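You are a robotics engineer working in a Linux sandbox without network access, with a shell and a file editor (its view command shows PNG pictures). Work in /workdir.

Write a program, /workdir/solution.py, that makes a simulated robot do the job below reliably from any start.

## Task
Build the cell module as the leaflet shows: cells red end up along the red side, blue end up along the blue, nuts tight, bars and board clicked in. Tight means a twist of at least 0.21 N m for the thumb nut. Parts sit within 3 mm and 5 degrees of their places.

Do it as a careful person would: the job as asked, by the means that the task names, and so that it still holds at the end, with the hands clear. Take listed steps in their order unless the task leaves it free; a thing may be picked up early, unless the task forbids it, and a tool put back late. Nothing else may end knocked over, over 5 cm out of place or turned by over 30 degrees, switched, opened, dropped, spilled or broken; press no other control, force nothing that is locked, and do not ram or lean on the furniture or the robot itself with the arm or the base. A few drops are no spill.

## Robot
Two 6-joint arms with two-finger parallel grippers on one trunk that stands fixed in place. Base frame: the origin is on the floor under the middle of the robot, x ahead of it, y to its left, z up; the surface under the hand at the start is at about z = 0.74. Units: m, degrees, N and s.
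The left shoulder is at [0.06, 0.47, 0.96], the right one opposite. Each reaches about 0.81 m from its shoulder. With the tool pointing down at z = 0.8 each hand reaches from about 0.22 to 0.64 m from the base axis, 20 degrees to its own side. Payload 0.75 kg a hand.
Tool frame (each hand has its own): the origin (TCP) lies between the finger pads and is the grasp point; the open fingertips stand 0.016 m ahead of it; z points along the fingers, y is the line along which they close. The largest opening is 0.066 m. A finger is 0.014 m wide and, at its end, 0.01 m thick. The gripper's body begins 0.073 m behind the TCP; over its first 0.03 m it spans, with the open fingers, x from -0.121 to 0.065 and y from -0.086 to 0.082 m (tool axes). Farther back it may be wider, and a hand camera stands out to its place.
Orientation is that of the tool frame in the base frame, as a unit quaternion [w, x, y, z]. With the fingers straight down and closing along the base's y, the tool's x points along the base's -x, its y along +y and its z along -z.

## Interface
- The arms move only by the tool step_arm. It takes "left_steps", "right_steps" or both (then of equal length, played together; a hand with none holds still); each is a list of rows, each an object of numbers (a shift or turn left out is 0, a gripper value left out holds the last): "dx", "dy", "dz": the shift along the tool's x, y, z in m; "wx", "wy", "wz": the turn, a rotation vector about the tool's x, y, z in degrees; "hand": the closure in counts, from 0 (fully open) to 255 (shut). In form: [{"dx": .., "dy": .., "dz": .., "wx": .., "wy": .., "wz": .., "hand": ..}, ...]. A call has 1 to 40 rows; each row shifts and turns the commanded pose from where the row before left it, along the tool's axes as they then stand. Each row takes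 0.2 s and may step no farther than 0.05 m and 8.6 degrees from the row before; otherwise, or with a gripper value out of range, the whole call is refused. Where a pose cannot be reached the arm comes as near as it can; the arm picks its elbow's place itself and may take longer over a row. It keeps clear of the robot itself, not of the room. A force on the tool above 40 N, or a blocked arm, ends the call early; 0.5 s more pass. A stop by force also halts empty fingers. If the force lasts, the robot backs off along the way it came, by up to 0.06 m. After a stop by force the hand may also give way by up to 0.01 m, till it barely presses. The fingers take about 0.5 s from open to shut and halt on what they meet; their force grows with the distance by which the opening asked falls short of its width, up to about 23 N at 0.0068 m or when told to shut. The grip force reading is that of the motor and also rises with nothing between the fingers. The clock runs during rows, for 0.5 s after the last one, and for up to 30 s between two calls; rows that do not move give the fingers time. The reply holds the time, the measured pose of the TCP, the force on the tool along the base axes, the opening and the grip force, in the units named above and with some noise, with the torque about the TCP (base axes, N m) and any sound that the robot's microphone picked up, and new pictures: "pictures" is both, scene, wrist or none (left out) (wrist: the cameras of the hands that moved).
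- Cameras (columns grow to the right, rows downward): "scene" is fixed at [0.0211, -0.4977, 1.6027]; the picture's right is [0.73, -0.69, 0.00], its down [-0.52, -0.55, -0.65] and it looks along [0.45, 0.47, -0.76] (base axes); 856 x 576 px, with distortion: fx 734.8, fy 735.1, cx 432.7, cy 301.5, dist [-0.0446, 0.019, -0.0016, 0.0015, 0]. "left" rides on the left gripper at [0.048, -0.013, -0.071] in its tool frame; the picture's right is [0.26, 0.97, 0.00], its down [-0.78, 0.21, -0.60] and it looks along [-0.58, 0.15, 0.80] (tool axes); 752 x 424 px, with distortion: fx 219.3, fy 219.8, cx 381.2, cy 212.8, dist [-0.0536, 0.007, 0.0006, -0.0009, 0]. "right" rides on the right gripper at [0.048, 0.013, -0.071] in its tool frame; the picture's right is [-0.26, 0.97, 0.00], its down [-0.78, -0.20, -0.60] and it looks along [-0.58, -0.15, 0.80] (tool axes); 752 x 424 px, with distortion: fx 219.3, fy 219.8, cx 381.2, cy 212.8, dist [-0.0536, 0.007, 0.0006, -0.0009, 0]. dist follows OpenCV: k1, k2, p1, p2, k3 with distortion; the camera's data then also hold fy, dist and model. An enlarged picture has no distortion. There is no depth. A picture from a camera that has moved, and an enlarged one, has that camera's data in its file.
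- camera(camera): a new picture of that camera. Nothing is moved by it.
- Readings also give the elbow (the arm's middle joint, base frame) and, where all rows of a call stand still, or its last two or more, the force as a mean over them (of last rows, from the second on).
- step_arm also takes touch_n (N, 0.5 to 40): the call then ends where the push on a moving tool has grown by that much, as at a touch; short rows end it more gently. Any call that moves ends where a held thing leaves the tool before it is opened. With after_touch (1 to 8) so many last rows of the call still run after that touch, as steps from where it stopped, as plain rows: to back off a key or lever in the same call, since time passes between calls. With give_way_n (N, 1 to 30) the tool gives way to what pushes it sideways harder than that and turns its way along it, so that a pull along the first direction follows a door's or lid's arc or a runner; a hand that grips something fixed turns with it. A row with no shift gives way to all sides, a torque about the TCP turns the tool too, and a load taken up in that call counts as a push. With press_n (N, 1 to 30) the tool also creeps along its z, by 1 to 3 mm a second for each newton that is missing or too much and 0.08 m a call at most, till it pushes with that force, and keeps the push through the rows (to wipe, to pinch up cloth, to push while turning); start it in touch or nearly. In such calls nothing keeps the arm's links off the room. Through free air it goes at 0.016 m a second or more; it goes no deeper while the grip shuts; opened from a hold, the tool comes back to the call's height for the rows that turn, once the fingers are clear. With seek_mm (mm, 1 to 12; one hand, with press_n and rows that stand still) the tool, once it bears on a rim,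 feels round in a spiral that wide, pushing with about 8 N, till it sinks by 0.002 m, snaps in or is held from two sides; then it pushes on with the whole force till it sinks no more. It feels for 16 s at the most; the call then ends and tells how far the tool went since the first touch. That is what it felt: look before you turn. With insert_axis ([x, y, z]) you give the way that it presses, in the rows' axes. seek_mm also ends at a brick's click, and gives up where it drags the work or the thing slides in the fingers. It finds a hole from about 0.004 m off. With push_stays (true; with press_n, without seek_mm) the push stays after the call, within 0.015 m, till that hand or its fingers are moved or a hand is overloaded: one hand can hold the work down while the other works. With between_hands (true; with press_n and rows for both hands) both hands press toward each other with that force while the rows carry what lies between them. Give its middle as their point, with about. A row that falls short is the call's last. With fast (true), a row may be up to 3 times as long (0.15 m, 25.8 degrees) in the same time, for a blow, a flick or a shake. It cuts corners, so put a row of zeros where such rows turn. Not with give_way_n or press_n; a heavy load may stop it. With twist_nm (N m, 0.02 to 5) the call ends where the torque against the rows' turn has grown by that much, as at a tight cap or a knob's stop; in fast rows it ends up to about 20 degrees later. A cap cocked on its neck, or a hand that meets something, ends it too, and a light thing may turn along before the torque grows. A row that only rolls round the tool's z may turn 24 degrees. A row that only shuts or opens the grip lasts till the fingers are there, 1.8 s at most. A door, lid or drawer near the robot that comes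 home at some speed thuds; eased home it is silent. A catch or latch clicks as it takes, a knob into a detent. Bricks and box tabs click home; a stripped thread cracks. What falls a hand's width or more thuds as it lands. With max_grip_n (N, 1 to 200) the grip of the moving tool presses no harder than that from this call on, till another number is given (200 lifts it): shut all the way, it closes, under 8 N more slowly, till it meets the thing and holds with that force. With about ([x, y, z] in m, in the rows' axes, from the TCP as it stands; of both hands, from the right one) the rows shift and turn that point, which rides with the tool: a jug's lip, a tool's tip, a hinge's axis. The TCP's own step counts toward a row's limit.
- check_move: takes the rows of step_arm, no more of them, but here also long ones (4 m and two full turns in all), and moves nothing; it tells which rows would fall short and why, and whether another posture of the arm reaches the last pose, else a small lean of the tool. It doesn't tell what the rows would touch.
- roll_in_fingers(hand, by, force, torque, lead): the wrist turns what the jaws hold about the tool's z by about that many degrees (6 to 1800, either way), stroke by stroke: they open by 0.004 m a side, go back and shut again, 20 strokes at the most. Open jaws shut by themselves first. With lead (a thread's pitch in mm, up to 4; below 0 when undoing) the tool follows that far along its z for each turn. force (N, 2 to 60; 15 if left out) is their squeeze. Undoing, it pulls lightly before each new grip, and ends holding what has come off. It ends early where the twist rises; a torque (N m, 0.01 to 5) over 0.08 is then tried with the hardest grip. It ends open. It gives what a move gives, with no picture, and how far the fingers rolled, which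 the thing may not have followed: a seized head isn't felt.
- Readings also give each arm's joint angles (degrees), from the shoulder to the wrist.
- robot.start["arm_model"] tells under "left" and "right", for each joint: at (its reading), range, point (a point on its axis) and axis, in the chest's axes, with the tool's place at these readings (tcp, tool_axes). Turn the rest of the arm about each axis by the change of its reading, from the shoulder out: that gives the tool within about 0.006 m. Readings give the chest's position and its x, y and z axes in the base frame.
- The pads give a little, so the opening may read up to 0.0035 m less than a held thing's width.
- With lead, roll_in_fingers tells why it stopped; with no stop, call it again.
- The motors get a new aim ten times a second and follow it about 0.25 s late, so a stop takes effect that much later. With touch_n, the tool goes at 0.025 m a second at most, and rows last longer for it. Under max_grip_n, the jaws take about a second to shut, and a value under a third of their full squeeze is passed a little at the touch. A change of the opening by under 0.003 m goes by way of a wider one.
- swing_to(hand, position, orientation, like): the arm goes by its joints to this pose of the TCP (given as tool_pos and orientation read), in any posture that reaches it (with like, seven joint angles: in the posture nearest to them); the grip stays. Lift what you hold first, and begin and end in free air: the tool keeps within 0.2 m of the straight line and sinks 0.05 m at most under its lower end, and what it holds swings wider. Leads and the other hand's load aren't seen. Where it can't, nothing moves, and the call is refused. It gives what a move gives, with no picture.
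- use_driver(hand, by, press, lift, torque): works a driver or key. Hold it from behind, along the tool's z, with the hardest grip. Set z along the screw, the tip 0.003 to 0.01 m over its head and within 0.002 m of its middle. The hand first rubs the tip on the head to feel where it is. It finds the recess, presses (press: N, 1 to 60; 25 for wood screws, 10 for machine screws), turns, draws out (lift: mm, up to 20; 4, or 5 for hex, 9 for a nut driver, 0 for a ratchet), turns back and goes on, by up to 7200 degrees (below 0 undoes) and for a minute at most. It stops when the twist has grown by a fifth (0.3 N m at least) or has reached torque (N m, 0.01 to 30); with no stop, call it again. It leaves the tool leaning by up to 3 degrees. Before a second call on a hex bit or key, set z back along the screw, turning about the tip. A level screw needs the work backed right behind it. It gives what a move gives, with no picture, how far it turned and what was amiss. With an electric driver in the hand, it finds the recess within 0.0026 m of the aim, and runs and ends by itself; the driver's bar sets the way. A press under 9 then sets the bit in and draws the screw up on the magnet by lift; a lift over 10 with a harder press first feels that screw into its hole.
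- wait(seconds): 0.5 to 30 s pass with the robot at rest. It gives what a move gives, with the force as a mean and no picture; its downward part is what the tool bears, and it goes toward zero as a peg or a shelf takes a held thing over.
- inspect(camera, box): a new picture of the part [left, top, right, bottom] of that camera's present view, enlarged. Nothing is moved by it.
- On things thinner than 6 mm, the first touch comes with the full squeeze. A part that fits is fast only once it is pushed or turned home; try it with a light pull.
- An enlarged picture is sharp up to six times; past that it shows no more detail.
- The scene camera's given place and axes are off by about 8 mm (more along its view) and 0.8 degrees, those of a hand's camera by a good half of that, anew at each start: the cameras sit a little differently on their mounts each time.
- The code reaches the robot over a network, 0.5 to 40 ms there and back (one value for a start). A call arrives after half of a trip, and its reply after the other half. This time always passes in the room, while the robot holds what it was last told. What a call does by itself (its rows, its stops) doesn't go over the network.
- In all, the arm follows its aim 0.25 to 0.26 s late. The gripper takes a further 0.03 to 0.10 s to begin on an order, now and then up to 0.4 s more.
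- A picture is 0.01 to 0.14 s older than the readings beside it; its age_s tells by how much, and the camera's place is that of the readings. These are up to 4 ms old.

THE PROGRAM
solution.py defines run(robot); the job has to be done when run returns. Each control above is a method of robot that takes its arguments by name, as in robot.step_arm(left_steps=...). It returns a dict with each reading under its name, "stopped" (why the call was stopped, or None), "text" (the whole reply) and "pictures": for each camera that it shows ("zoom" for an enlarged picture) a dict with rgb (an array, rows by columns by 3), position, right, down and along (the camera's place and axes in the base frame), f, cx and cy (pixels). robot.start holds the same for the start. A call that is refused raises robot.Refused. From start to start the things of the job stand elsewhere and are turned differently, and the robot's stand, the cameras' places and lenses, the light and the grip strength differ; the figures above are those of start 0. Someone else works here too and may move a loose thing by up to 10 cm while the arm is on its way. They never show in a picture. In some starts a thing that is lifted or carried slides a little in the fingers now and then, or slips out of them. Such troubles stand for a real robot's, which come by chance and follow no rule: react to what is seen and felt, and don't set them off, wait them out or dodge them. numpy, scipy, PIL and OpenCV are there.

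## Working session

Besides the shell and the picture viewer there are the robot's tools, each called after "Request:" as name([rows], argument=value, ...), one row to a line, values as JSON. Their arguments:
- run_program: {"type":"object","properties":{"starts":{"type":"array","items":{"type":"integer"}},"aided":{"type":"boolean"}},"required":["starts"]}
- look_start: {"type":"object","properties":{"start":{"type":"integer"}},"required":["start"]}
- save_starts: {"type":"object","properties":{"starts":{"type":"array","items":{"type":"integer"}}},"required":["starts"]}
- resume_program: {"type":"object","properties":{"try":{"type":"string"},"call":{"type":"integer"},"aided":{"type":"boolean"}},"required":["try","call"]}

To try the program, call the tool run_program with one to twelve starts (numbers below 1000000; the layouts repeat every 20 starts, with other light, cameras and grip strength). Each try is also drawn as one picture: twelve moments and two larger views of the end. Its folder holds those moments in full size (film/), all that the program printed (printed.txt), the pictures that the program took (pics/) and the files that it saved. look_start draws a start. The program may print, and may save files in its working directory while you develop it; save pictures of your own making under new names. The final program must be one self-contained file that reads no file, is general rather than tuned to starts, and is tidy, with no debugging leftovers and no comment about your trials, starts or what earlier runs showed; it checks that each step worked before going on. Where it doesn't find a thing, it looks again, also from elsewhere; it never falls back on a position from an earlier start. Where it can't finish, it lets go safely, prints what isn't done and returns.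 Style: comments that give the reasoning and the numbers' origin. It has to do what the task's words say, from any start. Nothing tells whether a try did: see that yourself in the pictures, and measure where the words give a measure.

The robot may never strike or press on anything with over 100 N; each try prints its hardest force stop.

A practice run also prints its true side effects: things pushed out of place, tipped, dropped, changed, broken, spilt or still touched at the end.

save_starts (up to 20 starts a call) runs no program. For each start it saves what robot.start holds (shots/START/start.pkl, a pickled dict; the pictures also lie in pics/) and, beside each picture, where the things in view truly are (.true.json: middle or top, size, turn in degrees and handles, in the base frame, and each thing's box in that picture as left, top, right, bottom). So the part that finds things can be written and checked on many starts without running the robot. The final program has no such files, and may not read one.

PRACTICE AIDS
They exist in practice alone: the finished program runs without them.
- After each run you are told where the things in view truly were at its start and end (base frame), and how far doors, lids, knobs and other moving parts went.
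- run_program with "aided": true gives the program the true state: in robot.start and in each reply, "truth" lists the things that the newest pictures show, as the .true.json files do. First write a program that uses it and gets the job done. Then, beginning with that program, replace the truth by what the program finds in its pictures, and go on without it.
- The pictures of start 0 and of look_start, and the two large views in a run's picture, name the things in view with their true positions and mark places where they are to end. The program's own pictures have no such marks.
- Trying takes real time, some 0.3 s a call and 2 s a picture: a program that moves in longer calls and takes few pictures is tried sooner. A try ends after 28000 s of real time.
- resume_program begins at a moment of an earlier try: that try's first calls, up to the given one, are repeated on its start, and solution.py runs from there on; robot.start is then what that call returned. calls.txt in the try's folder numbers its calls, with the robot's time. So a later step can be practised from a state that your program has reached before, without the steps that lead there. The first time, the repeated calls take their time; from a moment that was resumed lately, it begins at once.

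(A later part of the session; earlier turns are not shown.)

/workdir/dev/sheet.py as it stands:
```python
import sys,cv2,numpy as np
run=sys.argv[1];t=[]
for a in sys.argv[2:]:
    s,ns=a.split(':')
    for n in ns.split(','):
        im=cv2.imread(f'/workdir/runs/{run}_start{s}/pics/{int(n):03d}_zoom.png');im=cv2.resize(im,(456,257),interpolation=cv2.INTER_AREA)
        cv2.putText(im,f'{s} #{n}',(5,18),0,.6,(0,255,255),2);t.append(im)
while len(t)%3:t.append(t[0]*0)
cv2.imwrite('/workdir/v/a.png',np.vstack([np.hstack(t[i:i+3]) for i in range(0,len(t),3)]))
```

Request:
run_program(starts=[394,400,401,402,403,404,405,406,407,408,409,410])

```text
start 394: the program ran to its end; ended at 1333 s after 883 calls; force stops 0; side effects: none; picture: runs/036_start394/film.png
truly, at the start (base frame, m): black cell holder middle [0.378, -0.071, 0.788], turned -45.0 degrees; round cell middle [0.308, 0.355, 0.775], turned 142.0 degrees; round cell middle [0.349, 0.184, 0.78], turned -91.0 degrees; round cell middle [0.347, 0.134, 0.78], turned -91.0 degrees; round cell middle [0.346, 0.084, 0.78], turned -91.0 degrees; round cell middle [0.405, 0.232, 0.78], turned -91.0 degrees; round cell middle [0.404, 0.182, 0.78], turned -91.0 degrees; round cell middle [0.402, 0.132, 0.78], turned -91.0 degrees; round cell middle [0.51, 0.003, 0.775], turned -11.0 degrees; cooling strip middle [0.557, 0.065, 0.762], turned -85.0 degrees; white top holder middle [0.338, -0.402, 0.756], turned -98.0 degrees; thumb nut middle [0.55, -0.074, 0.749], turned 34.0 degrees; red collector bar middle [0.459, -0.275, 0.755], turned 96.0 degrees; thumb nut middle [0.512, -0.231, 0.749], turned 106.0 degrees; blue collector bar middle [0.469, -0.402, 0.755], turned -119.0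 degrees; green monitor board middle [0.639, -0.081, 0.764], turned -101.0 degrees
truly, at the end (base frame, m): black cell holder middle [0.378, -0.073, 0.788], turned -45.0 degrees; round cell middle [0.386, -0.047, 0.781], turned -35.0 degrees; round cell middle [0.388, -0.117, 0.781], turned 165.0 degrees; round cell middle [0.351, -0.08, 0.781], turned -75.0 degrees; round cell middle [0.333, -0.062, 0.781], turned -107.0 degrees; round cell middle [0.422, -0.083, 0.781], turned 16.0 degrees; round cell middle [0.404, -0.065, 0.781], turned 159.0 degrees; round cell middle [0.368, -0.028, 0.781], turned 40.0 degrees; round cell middle [0.37, -0.099, 0.781], turned -13.0 degrees; cooling strip middle [0.377, -0.073, 0.768], turned -45.0 degrees; white top holder middle [0.378, -0.073, 0.824], turned -45.0 degrees; thumb nut middle [0.427, -0.123, 0.83], turned -91.0 degrees; red collector bar middle [0.359, -0.092, 0.836], turned 135.0 degrees; thumb nut middle [0.328, -0.023, 0.83], turned 135.0 degrees; blue collector bar middle [0.398, -0.053, 0.837], turned -45.0 degrees; green monitor board middle [0.378, -0.073, 0.848], turned 135.0 degrees
Trouble: the nut was no longer where it had been seen.
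Trouble: the nut was no longer where it had been seen.
A nut is tight; the wrist read 0.44 N m.
A nut is tight; the wrist read 0.47 N m.
A nut is tight; the wrist read 0.42 N m.
The module is built.

start 400: the program ran to its end; ended at 1348 s after 930 calls; force stops 0; side effects: none; picture: runs/036_start400/film.png
truly, at the start (base frame, m): black cell holder middle [0.356, -0.038, 0.788], turned 84.0 degrees; round cell middle [0.339, 0.288, 0.775], turned 59.0 degrees; round cell middle [0.456, 0.302, 0.78], turned -76.0 degrees; round cell middle [0.469, 0.254, 0.78], turned -76.0 degrees; round cell middle [0.324, 0.088, 0.775], turned -92.0 degrees; round cell middle [0.497, 0.364, 0.78], turned -76.0 degrees; round cell middle [0.51, 0.316, 0.78], turned -76.0 degrees; round cell middle [0.522, 0.267, 0.78], turned -76.0 degrees; round cell middle [0.513, -0.028, 0.775], turned 141.0 degrees; cooling strip middle [0.527, 0.108, 0.762], turned 43.0 degrees; white top holder middle [0.372, -0.243, 0.756], turned -62.0 degrees; thumb nut middle [0.463, -0.114, 0.749], turned 174.0 degrees; red collector bar middle [0.49, -0.405, 0.755], turned 101.0 degrees; thumb nut middle [0.537, -0.279, 0.749], turned -122.0 degrees; blue collector bar middle [0.594, -0.28, 0.755], turned -79.0 degrees; green monitor board middle [0.502, -0.182, 0.764], turned -88.0 degrees
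truly, at the end (base frame, m): black cell holder middle [0.357, -0.041, 0.788], turned 83.0 degrees; round cell middle [0.386, -0.005, 0.781], turned 4.0 degrees; round cell middle [0.329, -0.077, 0.781], turned 26.0 degrees; round cell middle [0.38, -0.056, 0.781], turned -96.0 degrees; round cell middle [0.376, -0.082, 0.781], turned 37.0 degrees; round cell middle [0.332, -0.05, 0.781], turned 118.0 degrees; round cell middle [0.336, -0.025, 0.781], turned 126.0 degrees; round cell middle [0.339, 0.001, 0.781], turned 142.0 degrees; cooling strip middle [0.358, -0.041, 0.768], turned -97.0 degrees; white top holder middle [0.357, -0.041, 0.824], turned 83.0 degrees; thumb nut middle [0.367, 0.029, 0.83], turned 159.0 degrees; red collector bar middle [0.385, -0.044, 0.837], turned 83.0 degrees; thumb nut middle [0.348, -0.11, 0.83], turned -127.0 degrees; blue collector bar middle [0.33, -0.037, 0.836], turned -97.0 degrees; green monitor board middle [0.357, -0.041, 0.848], turned -97.0 degrees; cell rack middle [0.489, 0.285, 0.751], turned -76.0 degrees
A nut is tight; the wrist read 0.41 N m.
A nut is tight; the wrist read 0.36 N m.
A nut is tight; the wrist read 0.37 N m.
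The module is built.

start 401: the program ran to its end; ended at 1298 s after 902 calls; force stops 0; side effects: none; picture: runs/036_start401/film.png
truly, at the start (base frame, m): black cell holder middle [0.326, 0.051, 0.788], turned -87.0 degrees; round cell middle [0.339, 0.448, 0.775], turned -99.0 degrees; round cell middle [0.352, 0.325, 0.78], turned -90.0 degrees; round cell middle [0.352, 0.275, 0.78], turned -90.0 degrees; round cell middle [0.274, 0.189, 0.775], turned 176.0 degrees; round cell middle [0.538, 0.272, 0.775], turned 90.0 degrees; round cell middle [0.407, 0.325, 0.78], turned -90.0 degrees; round cell middle [0.407, 0.275, 0.78], turned -90.0 degrees; round cell middle [0.41, 0.059, 0.775], turned -147.0 degrees; cooling strip middle [0.561, -0.17, 0.762], turned 160.0 degrees; white top holder middle [0.335, -0.263, 0.756], turned -121.0 degrees; thumb nut middle [0.438, 0.129, 0.749], turned -89.0 degrees; red collector bar middle [0.442, -0.198, 0.755], turned -95.0 degrees; thumb nut middle [0.413, -0.035, 0.749], turned -135.0 degrees; blue collector bar middle [0.53, -0.265, 0.755], turned 83.0 degrees; green monitor board middle [0.495, -0.031, 0.764], turned -96.0 degrees
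truly, at the end (base frame, m): black cell holder middle [0.326, 0.051, 0.788], turned -87.0 degrees; round cell middle [0.348, 0.091, 0.781], turned 166.0 degrees; round cell middle [0.301, 0.062, 0.781], turned -126.0 degrees; round cell middle [0.303, 0.037, 0.781], turned -149.0 degrees; round cell middle [0.3, 0.088, 0.781], turned 85.0 degrees; round cell middle [0.304, 0.011, 0.781], turned 32.0 degrees; round cell middle [0.352, 0.013, 0.781], turned 132.0 degrees; round cell middle [0.35, 0.039, 0.781], turned 115.0 degrees; round cell middle [0.349, 0.065, 0.781], turned 108.0 degrees; cooling strip middle [0.326, 0.05, 0.768], turned -87.0 degrees; white top holder middle [0.326, 0.051, 0.824], turned -87.0 degrees; thumb nut middle [0.323, 0.121, 0.831], turned -108.0 degrees; red collector bar middle [0.299, 0.049, 0.837], turned -88.0 degrees; thumb nut middle [0.329, -0.019, 0.83], turned 111.0 degrees; blue collector bar middle [0.354, 0.052, 0.836], turned 93.0 degrees; green monitor board middle [0.327, 0.051, 0.848], turned -87.0 degrees
A nut is tight; the wrist read 0.43 N m.
A nut is tight; the wrist read 0.40 N m.
A nut is tight; the wrist read 0.52 N m.
The module is built.

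start 402: the program ran to its end; ended at 1726 s after 1192 calls; force stops 0; side effects: none; picture: runs/036_start402/film.png
truly, at the start (base frame, m): black cell holder middle [0.436, -0.086, 0.788], turned -93.0 degrees; round cell middle [0.378, 0.261, 0.775], turned 169.0 degrees; round cell middle [0.452, 0.225, 0.78], turned -90.0 degrees; round cell middle [0.452, 0.175, 0.78], turned -90.0 degrees; round cell middle [0.501, 0.042, 0.775], turned -5.0 degrees; round cell middle [0.653, 0.225, 0.775], turned -53.0 degrees; round cell middle [0.507, 0.225, 0.78], turned -90.0 degrees; round cell middle [0.507, 0.175, 0.78], turned -90.0 degrees; round cell middle [0.694, -0.072, 0.775], turned 160.0 degrees; cooling strip middle [0.607, 0.145, 0.762], turned -148.0 degrees; white top holder middle [0.431, -0.324, 0.756], turned -90.0 degrees; thumb nut middle [0.609, -0.034, 0.749], turned 128.0 degrees; red collector bar middle [0.522, -0.185, 0.755], turned 90.0 degrees; thumb nut middle [0.615, -0.236, 0.749], turned -76.0 degrees; blue collector bar middle [0.549, -0.418, 0.755], turned 57.0 degrees; green monitor board middle [0.569, -0.161, 0.764], turned -82.0 degrees
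truly, at the end (base frame, m): black cell holder middle [0.417, -0.094, 0.788], turned -80.0 degrees; round cell middle [0.435, -0.051, 0.781], turned -101.0 degrees; round cell middle [0.443, -0.102, 0.781], turned 150.0 degrees; round cell middle [0.396, -0.111, 0.781], turned -66.0 degrees; round cell middle [0.387, -0.059, 0.781], turned 5.0 degrees; round cell middle [0.392, -0.085, 0.781], turned -114.0 degrees; round cell middle [0.439, -0.077, 0.781], turned 156.0 degrees; round cell middle [0.401, -0.136, 0.781], turned -27.0 degrees; round cell middle [0.448, -0.128, 0.781], turned 30.0 degrees; cooling strip middle [0.417, -0.094, 0.768], turned 100.0 degrees; white top holder middle [0.418, -0.093, 0.824], turned -80.0 degrees; thumb nut middle [0.429, -0.163, 0.83], turned -48.0 degrees; red collector bar middle [0.391, -0.098, 0.837], turned 100.0 degrees; thumb nut middle [0.406, -0.025, 0.831], turned 50.0 degrees; blue collector bar middle [0.445, -0.089, 0.837], turned 100.0 degrees; green monitor board middle [0.418, -0.094, 0.848], turned -81.0 degrees
Trouble: the strip wasn't between the fingers.
A nut is tight; the wrist read 0.41 N m.
A nut is tight; the wrist read 0.41 N m.
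A nut is tight; the wrist read 0.41 N m.
The module is built.

start 403: the program ran to its end; ended at 1602 s after 1097 calls; force stops 0; side effects: none; picture: runs/036_start403/film.png
truly, at the start (base frame, m): black cell holder middle [0.382, -0.172, 0.788], turned -141.0 degrees; round cell middle [0.349, 0.307, 0.775], turned 35.0 degrees; round cell middle [0.375, 0.141, 0.78], turned -109.0 degrees; round cell middle [0.358, 0.094, 0.78], turned -109.0 degrees; round cell middle [0.342, 0.047, 0.78], turned -109.0 degrees; round cell middle [0.424, 0.301, 0.775], turned 104.0 degrees; round cell middle [0.427, 0.123, 0.78], turned -109.0 degrees; round cell middle [0.41, 0.076, 0.78], turned -109.0 degrees; round cell middle [0.596, -0.093, 0.775], turned -16.0 degrees; cooling strip middle [0.55, 0.079, 0.762], turned 3.0 degrees; white top holder middle [0.412, -0.462, 0.756], turned -72.0 degrees; thumb nut middle [0.538, -0.15, 0.749], turned -2.0 degrees; red collector bar middle [0.597, -0.423, 0.755], turned 72.0 degrees; thumb nut middle [0.648, -0.324, 0.749], turned -153.0 degrees; blue collector bar middle [0.441, -0.298, 0.755], turned -177.0 degrees; green monitor board middle [0.611, -0.174, 0.764], turned -53.0 degrees
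truly, at the end (base frame, m): black cell holder middle [0.385, -0.171, 0.788], turned -139.0 degrees; round cell middle [0.34, -0.18, 0.781], turned 5.0 degrees; round cell middle [0.391, -0.198, 0.781], turned 99.0 degrees; round cell middle [0.379, -0.145, 0.781], turned -109.0 degrees; round cell middle [0.398, -0.128, 0.781], turned 142.0 degrees; round cell middle [0.43, -0.163, 0.781], turned -83.0 degrees; round cell middle [0.411, -0.181, 0.781], turned 120.0 degrees; round cell middle [0.36, -0.162, 0.781], turned -116.0 degrees; round cell middle [0.372, -0.215, 0.781], turned 90.0 degrees; cooling strip middle [0.385, -0.171, 0.768], turned 41.0 degrees; white top holder middle [0.385, -0.172, 0.824], turned -139.0 degrees; thumb nut middle [0.437, -0.125, 0.831], turned 22.0 degrees; red collector bar middle [0.367, -0.151, 0.837], turned -139.0 degrees; thumb nut middle [0.332, -0.218, 0.83], turned -109.0 degrees; blue collector bar middle [0.404, -0.193, 0.836], turned -139.0 degrees; green monitor board middle [0.385, -0.172, 0.848], turned 42.0 degrees
Trouble: the left arm was stopped: stopped in row 10 (left hand): the held thing left the tool; the commanded pose is now the measured one.
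A nut is tight; the wrist read 0.43 N m.
A nut is tight; the wrist read 0.40 N m.
A nut is tight; the wrist read 0.53 N m.
The module is built.

start 404: the program ran to its end; ended at 1779 s after 1152 calls; force stops 0; side effects: none; picture: runs/036_start404/film.png
truly, at the start (base frame, m): black cell holder middle [0.395, 0.055, 0.788], turned -6.0 degrees; round cell middle [0.349, 0.368, 0.775], turned -115.0 degrees; round cell middle [0.373, 0.316, 0.78], turned -111.0 degrees; round cell middle [0.355, 0.27, 0.78], turned -111.0 degrees; round cell middle [0.338, 0.223, 0.78], turned -111.0 degrees; round cell middle [0.442, 0.344, 0.78], turned -111.0 degrees; round cell middle [0.424, 0.297, 0.78], turned -111.0 degrees; round cell middle [0.407, 0.25, 0.78], turned -111.0 degrees; round cell middle [0.526, 0.12, 0.775], turned -140.0 degrees; cooling strip middle [0.366, -0.08, 0.762], turned 135.0 degrees; white top holder middle [0.384, -0.239, 0.756], turned 81.0 degrees; thumb nut middle [0.457, -0.047, 0.749], turned -96.0 degrees; red collector bar middle [0.549, -0.189, 0.755], turned 157.0 degrees; thumb nut middle [0.655, -0.105, 0.749], turned -146.0 degrees; blue collector bar middle [0.53, -0.361, 0.755], turned 118.0 degrees; green monitor board middle [0.599, 0.033, 0.764], turned -105.0 degrees
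truly, at the end (base frame, m): black cell holder middle [0.391, 0.069, 0.788], turned 2.0 degrees; round cell middle [0.352, 0.092, 0.781], turned -48.0 degrees; round cell middle [0.353, 0.044, 0.781], turned -108.0 degrees; round cell middle [0.405, 0.045, 0.781], turned -88.0 degrees; round cell middle [0.379, 0.044, 0.781], turned -32.0 degrees; round cell middle [0.403, 0.093, 0.781], turned -141.0 degrees; round cell middle [0.378, 0.092, 0.781], turned 148.0 degrees; round cell middle [0.43, 0.046, 0.781], turned -32.0 degrees; round cell middle [0.429, 0.094, 0.781], turned -140.0 degrees; cooling strip middle [0.392, 0.069, 0.768], turned 2.0 degrees; white top holder middle [0.391, 0.069, 0.824], turned 1.0 degrees; thumb nut middle [0.321, 0.067, 0.831], turned -48.0 degrees; red collector bar middle [0.392, 0.042, 0.837], turned -178.0 degrees; thumb nut middle [0.461, 0.07, 0.83], turned 89.0 degrees; blue collector bar middle [0.39, 0.097, 0.837], turned 1.0 degrees; green monitor board middle [0.391, 0.069, 0.848], turned -179.0 degrees
Trouble: the right arm can't reach a pose on its way.
A nut is tight; the wrist read 0.52 N m.
A nut is tight; the wrist read 0.44 N m.
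A nut is tight; the wrist read 0.43 N m.
The module is built.

start 405: the program ran to its end; ended at 1536 s after 1065 calls; force stops 0; side effects: none; picture: runs/036_start405/film.png
truly, at the start (base frame, m): black cell holder middle [0.367, -0.099, 0.788], turned -3.0 degrees; round cell middle [0.494, 0.221, 0.775], turned -155.0 degrees; round cell middle [0.354, 0.18, 0.78], turned -90.0 degrees; round cell middle [0.354, 0.13, 0.78], turned -90.0 degrees; round cell middle [0.354, 0.08, 0.78], turned -90.0 degrees; round cell middle [0.552, 0.217, 0.775], turned 34.0 degrees; round cell middle [0.409, 0.179, 0.78], turned -90.0 degrees; round cell middle [0.409, 0.129, 0.78], turned -90.0 degrees; round cell middle [0.488, 0.092, 0.775], turned -1.0 degrees; cooling strip middle [0.575, 0.028, 0.762], turned 117.0 degrees; white top holder middle [0.386, -0.244, 0.756], turned -153.0 degrees; thumb nut middle [0.531, -0.244, 0.749], turned -14.0 degrees; red collector bar middle [0.476, -0.363, 0.755], turned 28.0 degrees; thumb nut middle [0.629, -0.337, 0.749], turned 126.0 degrees; blue collector bar middle [0.537, -0.094, 0.755], turned -75.0 degrees; green monitor board middle [0.605, -0.214, 0.764], turned -83.0 degrees
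truly, at the end (base frame, m): black cell holder middle [0.367, -0.099, 0.788], turned -3.0 degrees; round cell middle [0.329, -0.072, 0.781], turned 171.0 degrees; round cell middle [0.356, -0.074, 0.781], turned 57.0 degrees; round cell middle [0.353, -0.122, 0.781], turned -159.0 degrees; round cell middle [0.327, -0.12, 0.781], turned -62.0 degrees; round cell middle [0.405, -0.124, 0.781], turned -60.0 degrees; round cell middle [0.381, -0.075, 0.781], turned 53.0 degrees; round cell middle [0.379, -0.123, 0.781], turned -125.0 degrees; round cell middle [0.407, -0.077, 0.781], turned -39.0 degrees; cooling strip middle [0.367, -0.098, 0.768], turned 177.0 degrees; white top holder middle [0.367, -0.098, 0.824], turned -3.0 degrees; thumb nut middle [0.297, -0.095, 0.831], turned 161.0 degrees; red collector bar middle [0.366, -0.125, 0.837], turned 177.0 degrees; thumb nut middle [0.437, -0.103, 0.83], turned 75.0 degrees; blue collector bar middle [0.369, -0.071, 0.837], turned -3.0 degrees; green monitor board middle [0.367, -0.098, 0.848], turned -3.0 degrees
Trouble: the cell slipped out of the right hand.
A nut is tight; the wrist read 0.41 N m.
A nut is tight; the wrist read 0.50 N m.
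A nut is tight; the wrist read 0.42 N m.
The module is built.

start 406: the program ran to its end; ended at 1461 s after 970 calls; force stops 1, the hardest at 40 N; side effects: none; picture: runs/036_start406/film.png
truly, at the start (base frame, m): black cell holder middle [0.441, -0.133, 0.788], turned -92.0 degrees; round cell middle [0.287, 0.273, 0.775], turned -179.0 degrees; round cell middle [0.402, 0.175, 0.78], turned -90.0 degrees; round cell middle [0.402, 0.125, 0.78], turned -90.0 degrees; round cell middle [0.402, 0.075, 0.78], turned -90.0 degrees; round cell middle [0.457, 0.225, 0.78], turned -90.0 degrees; round cell middle [0.457, 0.175, 0.78], turned -90.0 degrees; round cell middle [0.457, 0.125, 0.78], turned -90.0 degrees; round cell middle [0.584, -0.029, 0.775], turned 61.0 degrees; cooling strip middle [0.602, -0.37, 0.762], turned -60.0 degrees; white top holder middle [0.327, -0.322, 0.756], turned -98.0 degrees; thumb nut middle [0.595, -0.263, 0.749], turned -173.0 degrees; red collector bar middle [0.417, -0.368, 0.755], turned -102.0 degrees; thumb nut middle [0.537, -0.122, 0.749], turned 77.0 degrees; blue collector bar middle [0.496, -0.409, 0.755], turned -56.0 degrees; green monitor board middle [0.642, -0.175, 0.764], turned -76.0 degrees
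truly, at the end (base frame, m): black cell holder middle [0.442, -0.132, 0.788], turned -93.0 degrees; round cell middle [0.467, -0.121, 0.781], turned -151.0 degrees; round cell middle [0.419, -0.118, 0.781], turned -50.0 degrees; round cell middle [0.416, -0.17, 0.781], turned -68.0 degrees; round cell middle [0.42, -0.093, 0.781], turned -153.0 degrees; round cell middle [0.469, -0.095, 0.781], turned 143.0 degrees; round cell middle [0.418, -0.144, 0.781], turned -77.0 degrees; round cell middle [0.465, -0.147, 0.781], turned 131.0 degrees; round cell middle [0.464, -0.172, 0.781], turned 166.0 degrees; cooling strip middle [0.442, -0.132, 0.768], turned 86.0 degrees; white top holder middle [0.442, -0.133, 0.824], turned -93.0 degrees; thumb nut middle [0.446, -0.063, 0.831], turned 163.0 degrees; red collector bar middle [0.415, -0.131, 0.836], turned -93.0 degrees; thumb nut middle [0.438, -0.202, 0.83], turned -74.0 degrees; blue collector bar middle [0.47, -0.134, 0.837], turned -93.0 degrees; green monitor board middle [0.442, -0.133, 0.848], turned -94.0 degrees
A nut is tight; the wrist read 0.45 N m.
A nut is tight; the wrist read 0.40 N m.
A nut is tight; the wrist read 0.54 N m.
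The module is built.

start 407: the program ran to its end; ended at 1312 s after 894 calls; force stops 0; side effects: none; picture: runs/036_start407/film.png
truly, at the start (base frame, m): black cell holder middle [0.379, -0.086, 0.788], turned 138.0 degrees; round cell middle [0.336, 0.242, 0.775], turned 161.0 degrees; round cell middle [0.357, 0.154, 0.78], turned -76.0 degrees; round cell middle [0.369, 0.105, 0.78], turned -76.0 degrees; round cell middle [0.381, 0.057, 0.78], turned -76.0 degrees; round cell middle [0.399, 0.216, 0.78], turned -76.0 degrees; round cell middle [0.411, 0.167, 0.78], turned -76.0 degrees; round cell middle [0.423, 0.118, 0.78], turned -76.0 degrees; round cell middle [0.572, 0.001, 0.775], turned 30.0 degrees; cooling strip middle [0.559, -0.125, 0.762], turned -36.0 degrees; white top holder middle [0.345, -0.488, 0.756], turned 132.0 degrees; thumb nut middle [0.579, -0.302, 0.749], turned -42.0 degrees; red collector bar middle [0.352, -0.247, 0.755], turned 73.0 degrees; thumb nut middle [0.405, -0.353, 0.749], turned 177.0 degrees; blue collector bar middle [0.455, -0.293, 0.755], turned -103.0 degrees; green monitor board middle [0.52, -0.281, 0.764], turned -91.0 degrees
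truly, at the end (base frame, m): black cell holder middle [0.379, -0.087, 0.788], turned 138.0 degrees; round cell middle [0.366, -0.043, 0.781], turned 16.0 degrees; round cell middle [0.372, -0.113, 0.781], turned 8.0 degrees; round cell middle [0.405, -0.078, 0.781], turned -81.0 degrees; round cell middle [0.423, -0.096, 0.781], turned 125.0 degrees; round cell middle [0.391, -0.13, 0.781], turned 77.0 degrees; round cell middle [0.353, -0.096, 0.781], turned 171.0 degrees; round cell middle [0.385, -0.061, 0.781], turned -73.0 degrees; round cell middle [0.334, -0.078, 0.781], turned 58.0 degrees; cooling strip middle [0.379, -0.087, 0.768], turned -42.0 degrees; white top holder middle [0.378, -0.087, 0.824], turned 137.0 degrees; thumb nut middle [0.327, -0.039, 0.83], turned -77.0 degrees; red collector bar middle [0.397, -0.067, 0.837], turned 137.0 degrees; thumb nut middle [0.43, -0.134, 0.831], turned -150.0 degrees; blue collector bar middle [0.36, -0.107, 0.836], turned -42.0 degrees; green monitor board middle [0.378, -0.087, 0.848], turned -43.0 degrees
A nut is tight; the wrist read 0.40 N m.
A nut is tight; the wrist read 0.41 N m.
A nut is tight; the wrist read 0.42 N m.
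The module is built.

start 408: the program ran to its end; ended at 1435 s after 953 calls; force stops 0; side effects: none; picture: runs/036_start408/film.png
truly, at the start (base frame, m): black cell holder middle [0.411, -0.071, 0.788], turned -10.0 degrees; round cell middle [0.311, 0.185, 0.775], turned -25.0 degrees; round cell middle [0.39, 0.183, 0.78], turned -94.0 degrees; round cell middle [0.387, 0.133, 0.78], turned -94.0 degrees; round cell middle [0.384, 0.084, 0.78], turned -94.0 degrees; round cell middle [0.42, 0.313, 0.775], turned -137.0 degrees; round cell middle [0.445, 0.18, 0.78], turned -94.0 degrees; round cell middle [0.442, 0.13, 0.78], turned -94.0 degrees; round cell middle [0.559, -0.005, 0.775], turned 105.0 degrees; cooling strip middle [0.556, 0.205, 0.762], turned 72.0 degrees; white top holder middle [0.46, -0.438, 0.756], turned 108.0 degrees; thumb nut middle [0.464, -0.182, 0.749], turned -93.0 degrees; red collector bar middle [0.605, -0.307, 0.755], turned 16.0 degrees; thumb nut middle [0.606, -0.416, 0.749], turned 21.0 degrees; blue collector bar middle [0.379, -0.215, 0.755], turned -17.0 degrees; green monitor board middle [0.616, -0.107, 0.764], turned -64.0 degrees
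truly, at the end (base frame, m): black cell holder middle [0.41, -0.073, 0.788], turned -12.0 degrees; round cell middle [0.428, -0.052, 0.781], turned -33.0 degrees; round cell middle [0.443, -0.104, 0.781], turned -108.0 degrees; round cell middle [0.377, -0.041, 0.781], turned 91.0 degrees; round cell middle [0.392, -0.094, 0.781], turned 1.0 degrees; round cell middle [0.402, -0.047, 0.781], turned 108.0 degrees; round cell middle [0.418, -0.099, 0.781], turned 80.0 degrees; round cell middle [0.367, -0.088, 0.781], turned 100.0 degrees; cooling strip middle [0.41, -0.073, 0.768], turned -12.0 degrees; white top holder middle [0.41, -0.072, 0.824], turned -12.0 degrees; thumb nut middle [0.478, -0.087, 0.83], turned -167.0 degrees; red collector bar middle [0.405, -0.099, 0.837], turned -12.0 degrees; thumb nut middle [0.341, -0.058, 0.831], turned -151.0 degrees; blue collector bar middle [0.416, -0.045, 0.837], turned 168.0 degrees; green monitor board middle [0.41, -0.072, 0.848], turned -12.0 degrees; cell rack middle [0.416, 0.156, 0.751], turned -94.0 degrees
Trouble: the strip slipped out of the left hand.
A nut is tight; the wrist read 0.48 N m.
A nut is tight; the wrist read 0.40 N m.
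A nut is tight; the wrist read 0.47 N m.
The module is built.

start 409: the program ran to its end; ended at 1246 s after 841 calls; force stops 0; side effects: none; picture: runs/036_start409/film.png
truly, at the start (base frame, m): black cell holder middle [0.309, -0.068, 0.788], turned 62.0 degrees; round cell middle [0.376, 0.307, 0.775], turned -166.0 degrees; round cell middle [0.382, 0.188, 0.78], turned -87.0 degrees; round cell middle [0.385, 0.138, 0.78], turned -87.0 degrees; round cell middle [0.387, 0.088, 0.78], turned -87.0 degrees; round cell middle [0.579, 0.207, 0.775], turned -76.0 degrees; round cell middle [0.437, 0.191, 0.78], turned -87.0 degrees; round cell middle [0.439, 0.141, 0.78], turned -87.0 degrees; round cell middle [0.441, -0.215, 0.775], turned 22.0 degrees; cooling strip middle [0.517, 0.043, 0.762], turned -110.0 degrees; white top holder middle [0.315, -0.355, 0.756], turned -78.0 degrees; thumb nut middle [0.429, -0.068, 0.749], turned -101.0 degrees; red collector bar middle [0.407, -0.354, 0.755], turned -89.0 degrees; thumb nut middle [0.482, -0.074, 0.749], turned -179.0 degrees; blue collector bar middle [0.509, -0.268, 0.755], turned 85.0 degrees; green monitor board middle [0.568, -0.109, 0.764], turned -88.0 degrees
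truly, at the end (base frame, m): black cell holder middle [0.31, -0.069, 0.788], turned 62.0 degrees; round cell middle [0.349, -0.046, 0.781], turned 130.0 degrees; round cell middle [0.271, -0.092, 0.781], turned 122.0 degrees; round cell middle [0.282, -0.07, 0.781], turned 106.0 degrees; round cell middle [0.337, -0.069, 0.781], turned -116.0 degrees; round cell middle [0.325, -0.092, 0.781], turned -136.0 degrees; round cell middle [0.295, -0.046, 0.781], turned 101.0 degrees; round cell middle [0.306, -0.023, 0.781], turned 105.0 degrees; round cell middle [0.313, -0.115, 0.781], turned 153.0 degrees; cooling strip middle [0.31, -0.069, 0.768], turned -117.0 degrees; white top holder middle [0.31, -0.069, 0.824], turned 63.0 degrees; thumb nut middle [0.342, -0.007, 0.83], turned -120.0 degrees; red collector bar middle [0.334, -0.081, 0.837], turned -118.0 degrees; thumb nut middle [0.277, -0.131, 0.83], turned 137.0 degrees; blue collector bar middle [0.285, -0.056, 0.836], turned 63.0 degrees; green monitor board middle [0.31, -0.069, 0.848], turned -117.0 degrees
A nut is tight; the wrist read 0.41 N m.
A nut is tight; the wrist read 0.41 N m.
A nut is tight; the wrist read 0.44 N m.
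The module is built.

start 410: the program ran to its end; ended at 1451 s after 998 calls; force stops 0; side effects: none; picture: runs/036_start410/film.png
truly, at the start (base frame, m): black cell holder middle [0.378, -0.11, 0.788], turned 10.0 degrees; round cell middle [0.333, 0.084, 0.775], turned 20.0 degrees; round cell middle [0.437, 0.179, 0.78], turned -78.0 degrees; round cell middle [0.447, 0.13, 0.78], turned -78.0 degrees; round cell middle [0.457, 0.081, 0.78], turned -78.0 degrees; round cell middle [0.481, 0.239, 0.78], turned -78.0 degrees; round cell middle [0.491, 0.19, 0.78], turned -78.0 degrees; round cell middle [0.501, 0.141, 0.78], turned -78.0 degrees; round cell middle [0.568, 0.007, 0.775], turned 33.0 degrees; cooling strip middle [0.47, 0.009, 0.762], turned 18.0 degrees; white top holder middle [0.349, -0.356, 0.756], turned -112.0 degrees; thumb nut middle [0.645, -0.307, 0.749], turned -2.0 degrees; red collector bar middle [0.454, -0.351, 0.755], turned 72.0 degrees; thumb nut middle [0.578, -0.328, 0.749], turned 140.0 degrees; blue collector bar middle [0.513, -0.154, 0.755], turned 104.0 degrees; green monitor board middle [0.603, -0.236, 0.764], turned -56.0 degrees
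truly, at the end (base frame, m): black cell holder middle [0.378, -0.116, 0.788], turned 6.0 degrees; round cell middle [0.342, -0.144, 0.781], turned 53.0 degrees; round cell middle [0.419, -0.136, 0.781], turned -147.0 degrees; round cell middle [0.367, -0.141, 0.781], turned -157.0 degrees; round cell middle [0.337, -0.096, 0.781], turned 98.0 degrees; round cell middle [0.388, -0.091, 0.781], turned 54.0 degrees; round cell middle [0.393, -0.139, 0.781], turned -168.0 degrees; round cell middle [0.363, -0.094, 0.781], turned 47.0 degrees; round cell middle [0.414, -0.089, 0.781], turned -72.0 degrees; cooling strip middle [0.378, -0.117, 0.768], turned -174.0 degrees; white top holder middle [0.378, -0.116, 0.824], turned 6.0 degrees; thumb nut middle [0.447, -0.109, 0.83], turned -16.0 degrees; red collector bar middle [0.381, -0.143, 0.837], turned -174.0 degrees; thumb nut middle [0.308, -0.124, 0.831], turned 153.0 degrees; blue collector bar middle [0.375, -0.088, 0.836], turned -174.0 degrees; green monitor board middle [0.378, -0.116, 0.848], turned 6.0 degrees
A nut is tight; the wrist read 0.45 N m.
A nut is tight; the wrist read 0.41 N m.
A nut is tight; the wrist read 0.43 N m.
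The module is built.
```

```bash
cd /workdir && python dev/polarity.py 036; ls runs/036_start406 | head; grep -v -E 'step_arm$|inspect$' runs/036_start406/calls.txt | head -30
```

```text
calls.txt
film
film.png
pics
printed.txt
solution.py
1 0.8 s swing_to
3 9.1 s swing_to
```

View /workdir/v/a.png

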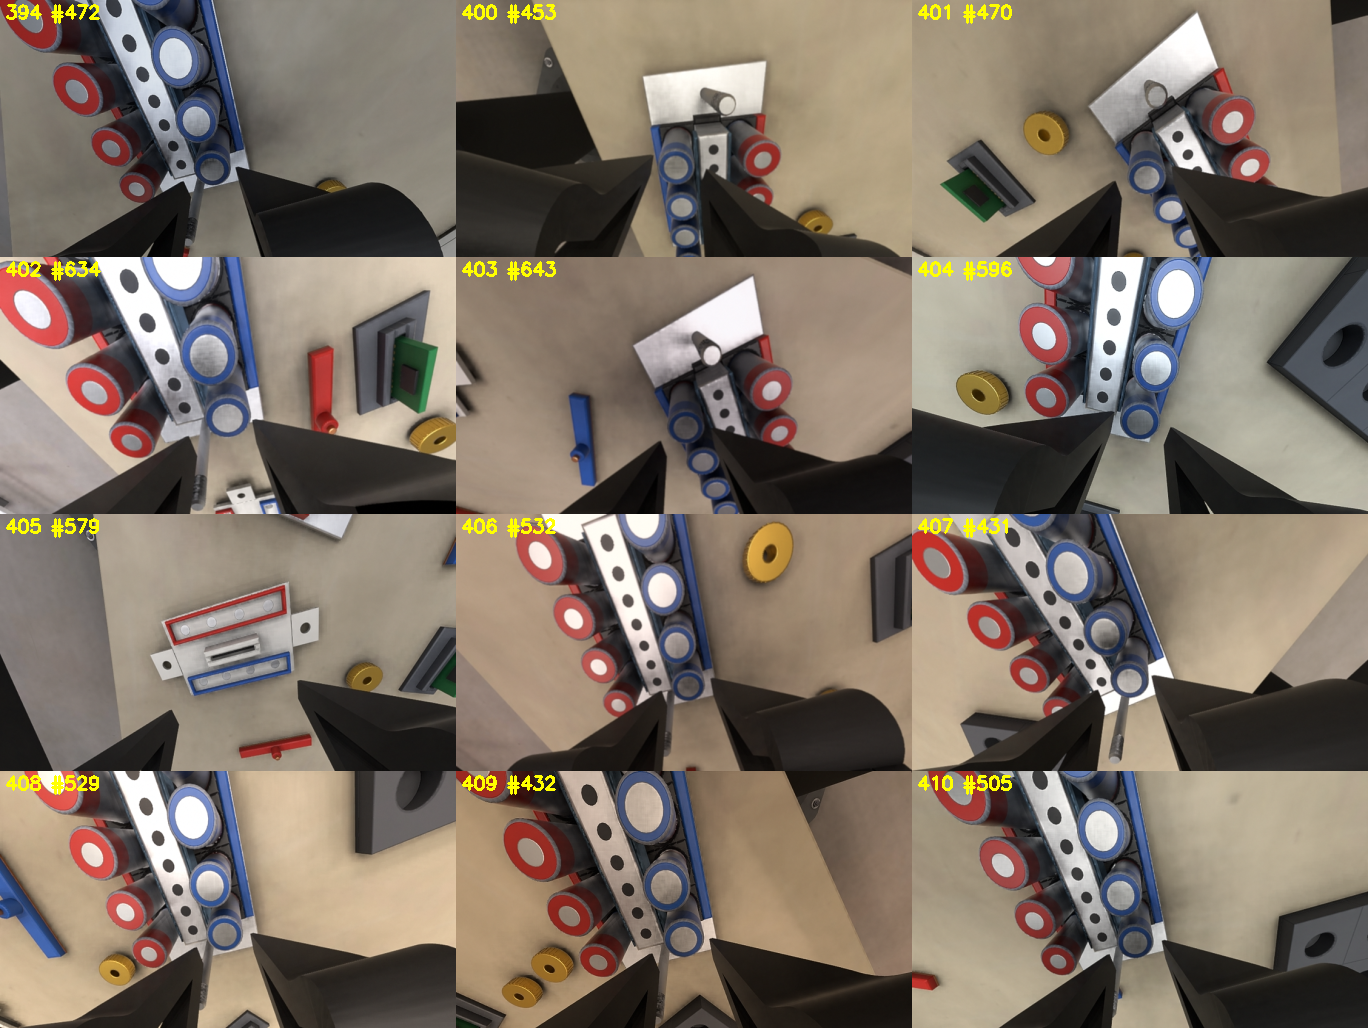

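View /workdir/v/b.png

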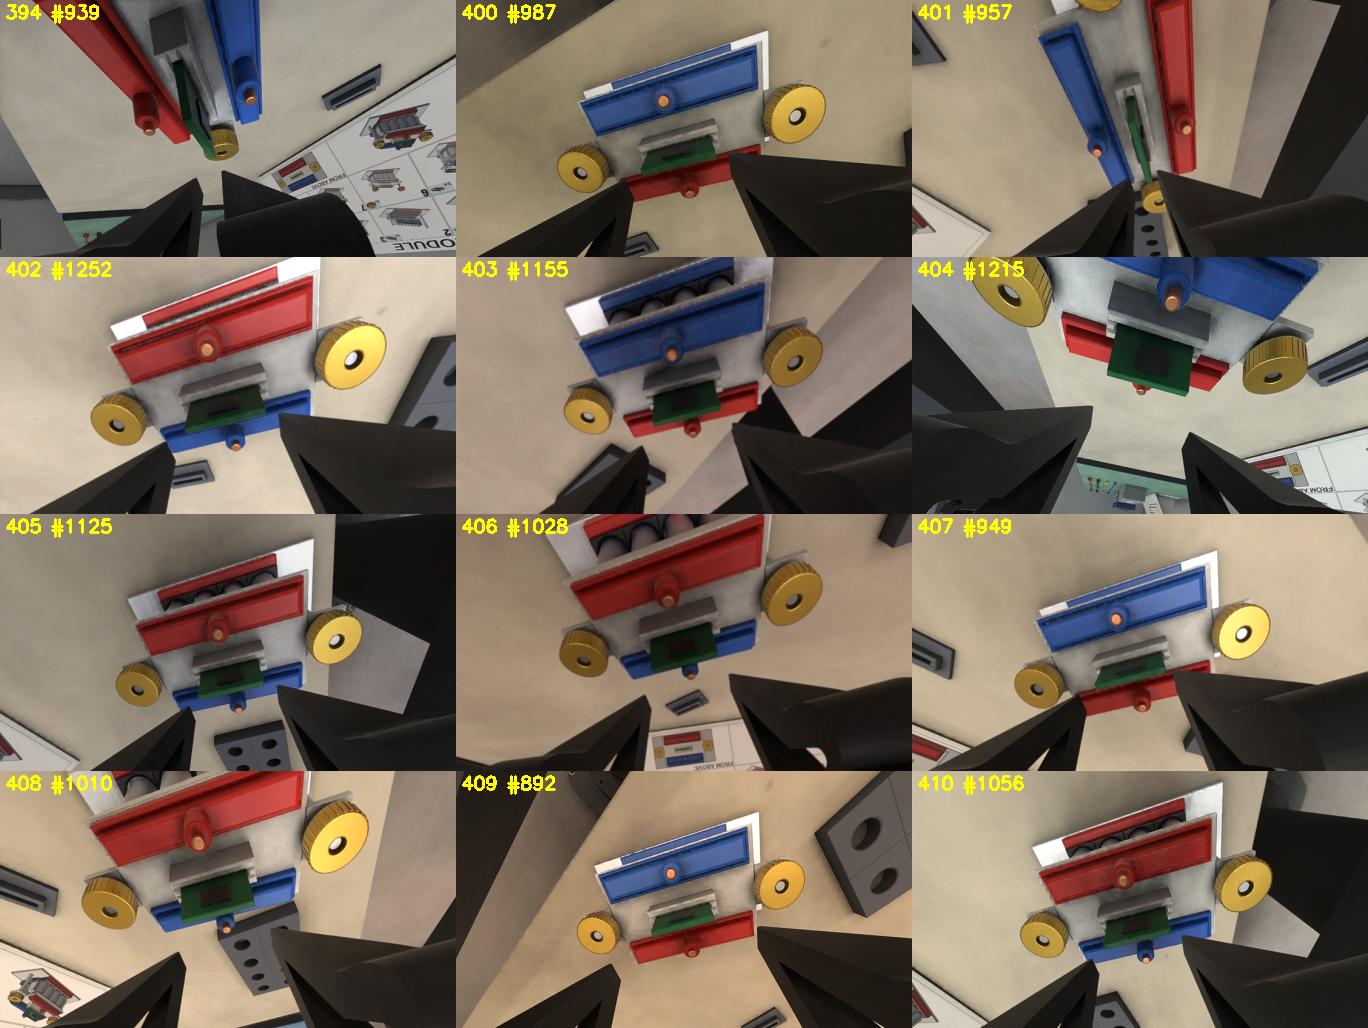

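```bash
cd /workdir && ns=$(ls runs/036_start405/pics/*_zoom.png | xargs -n1 basename | sed 's/_zoom.png//' | sort -n | awk '$1<579' | tail -6 | tr '\n' ',' | sed 's/,$//'); python dev/sheet.py 036 405:$ns; cmp final.py solution.py && echo same
```

```text
same
```

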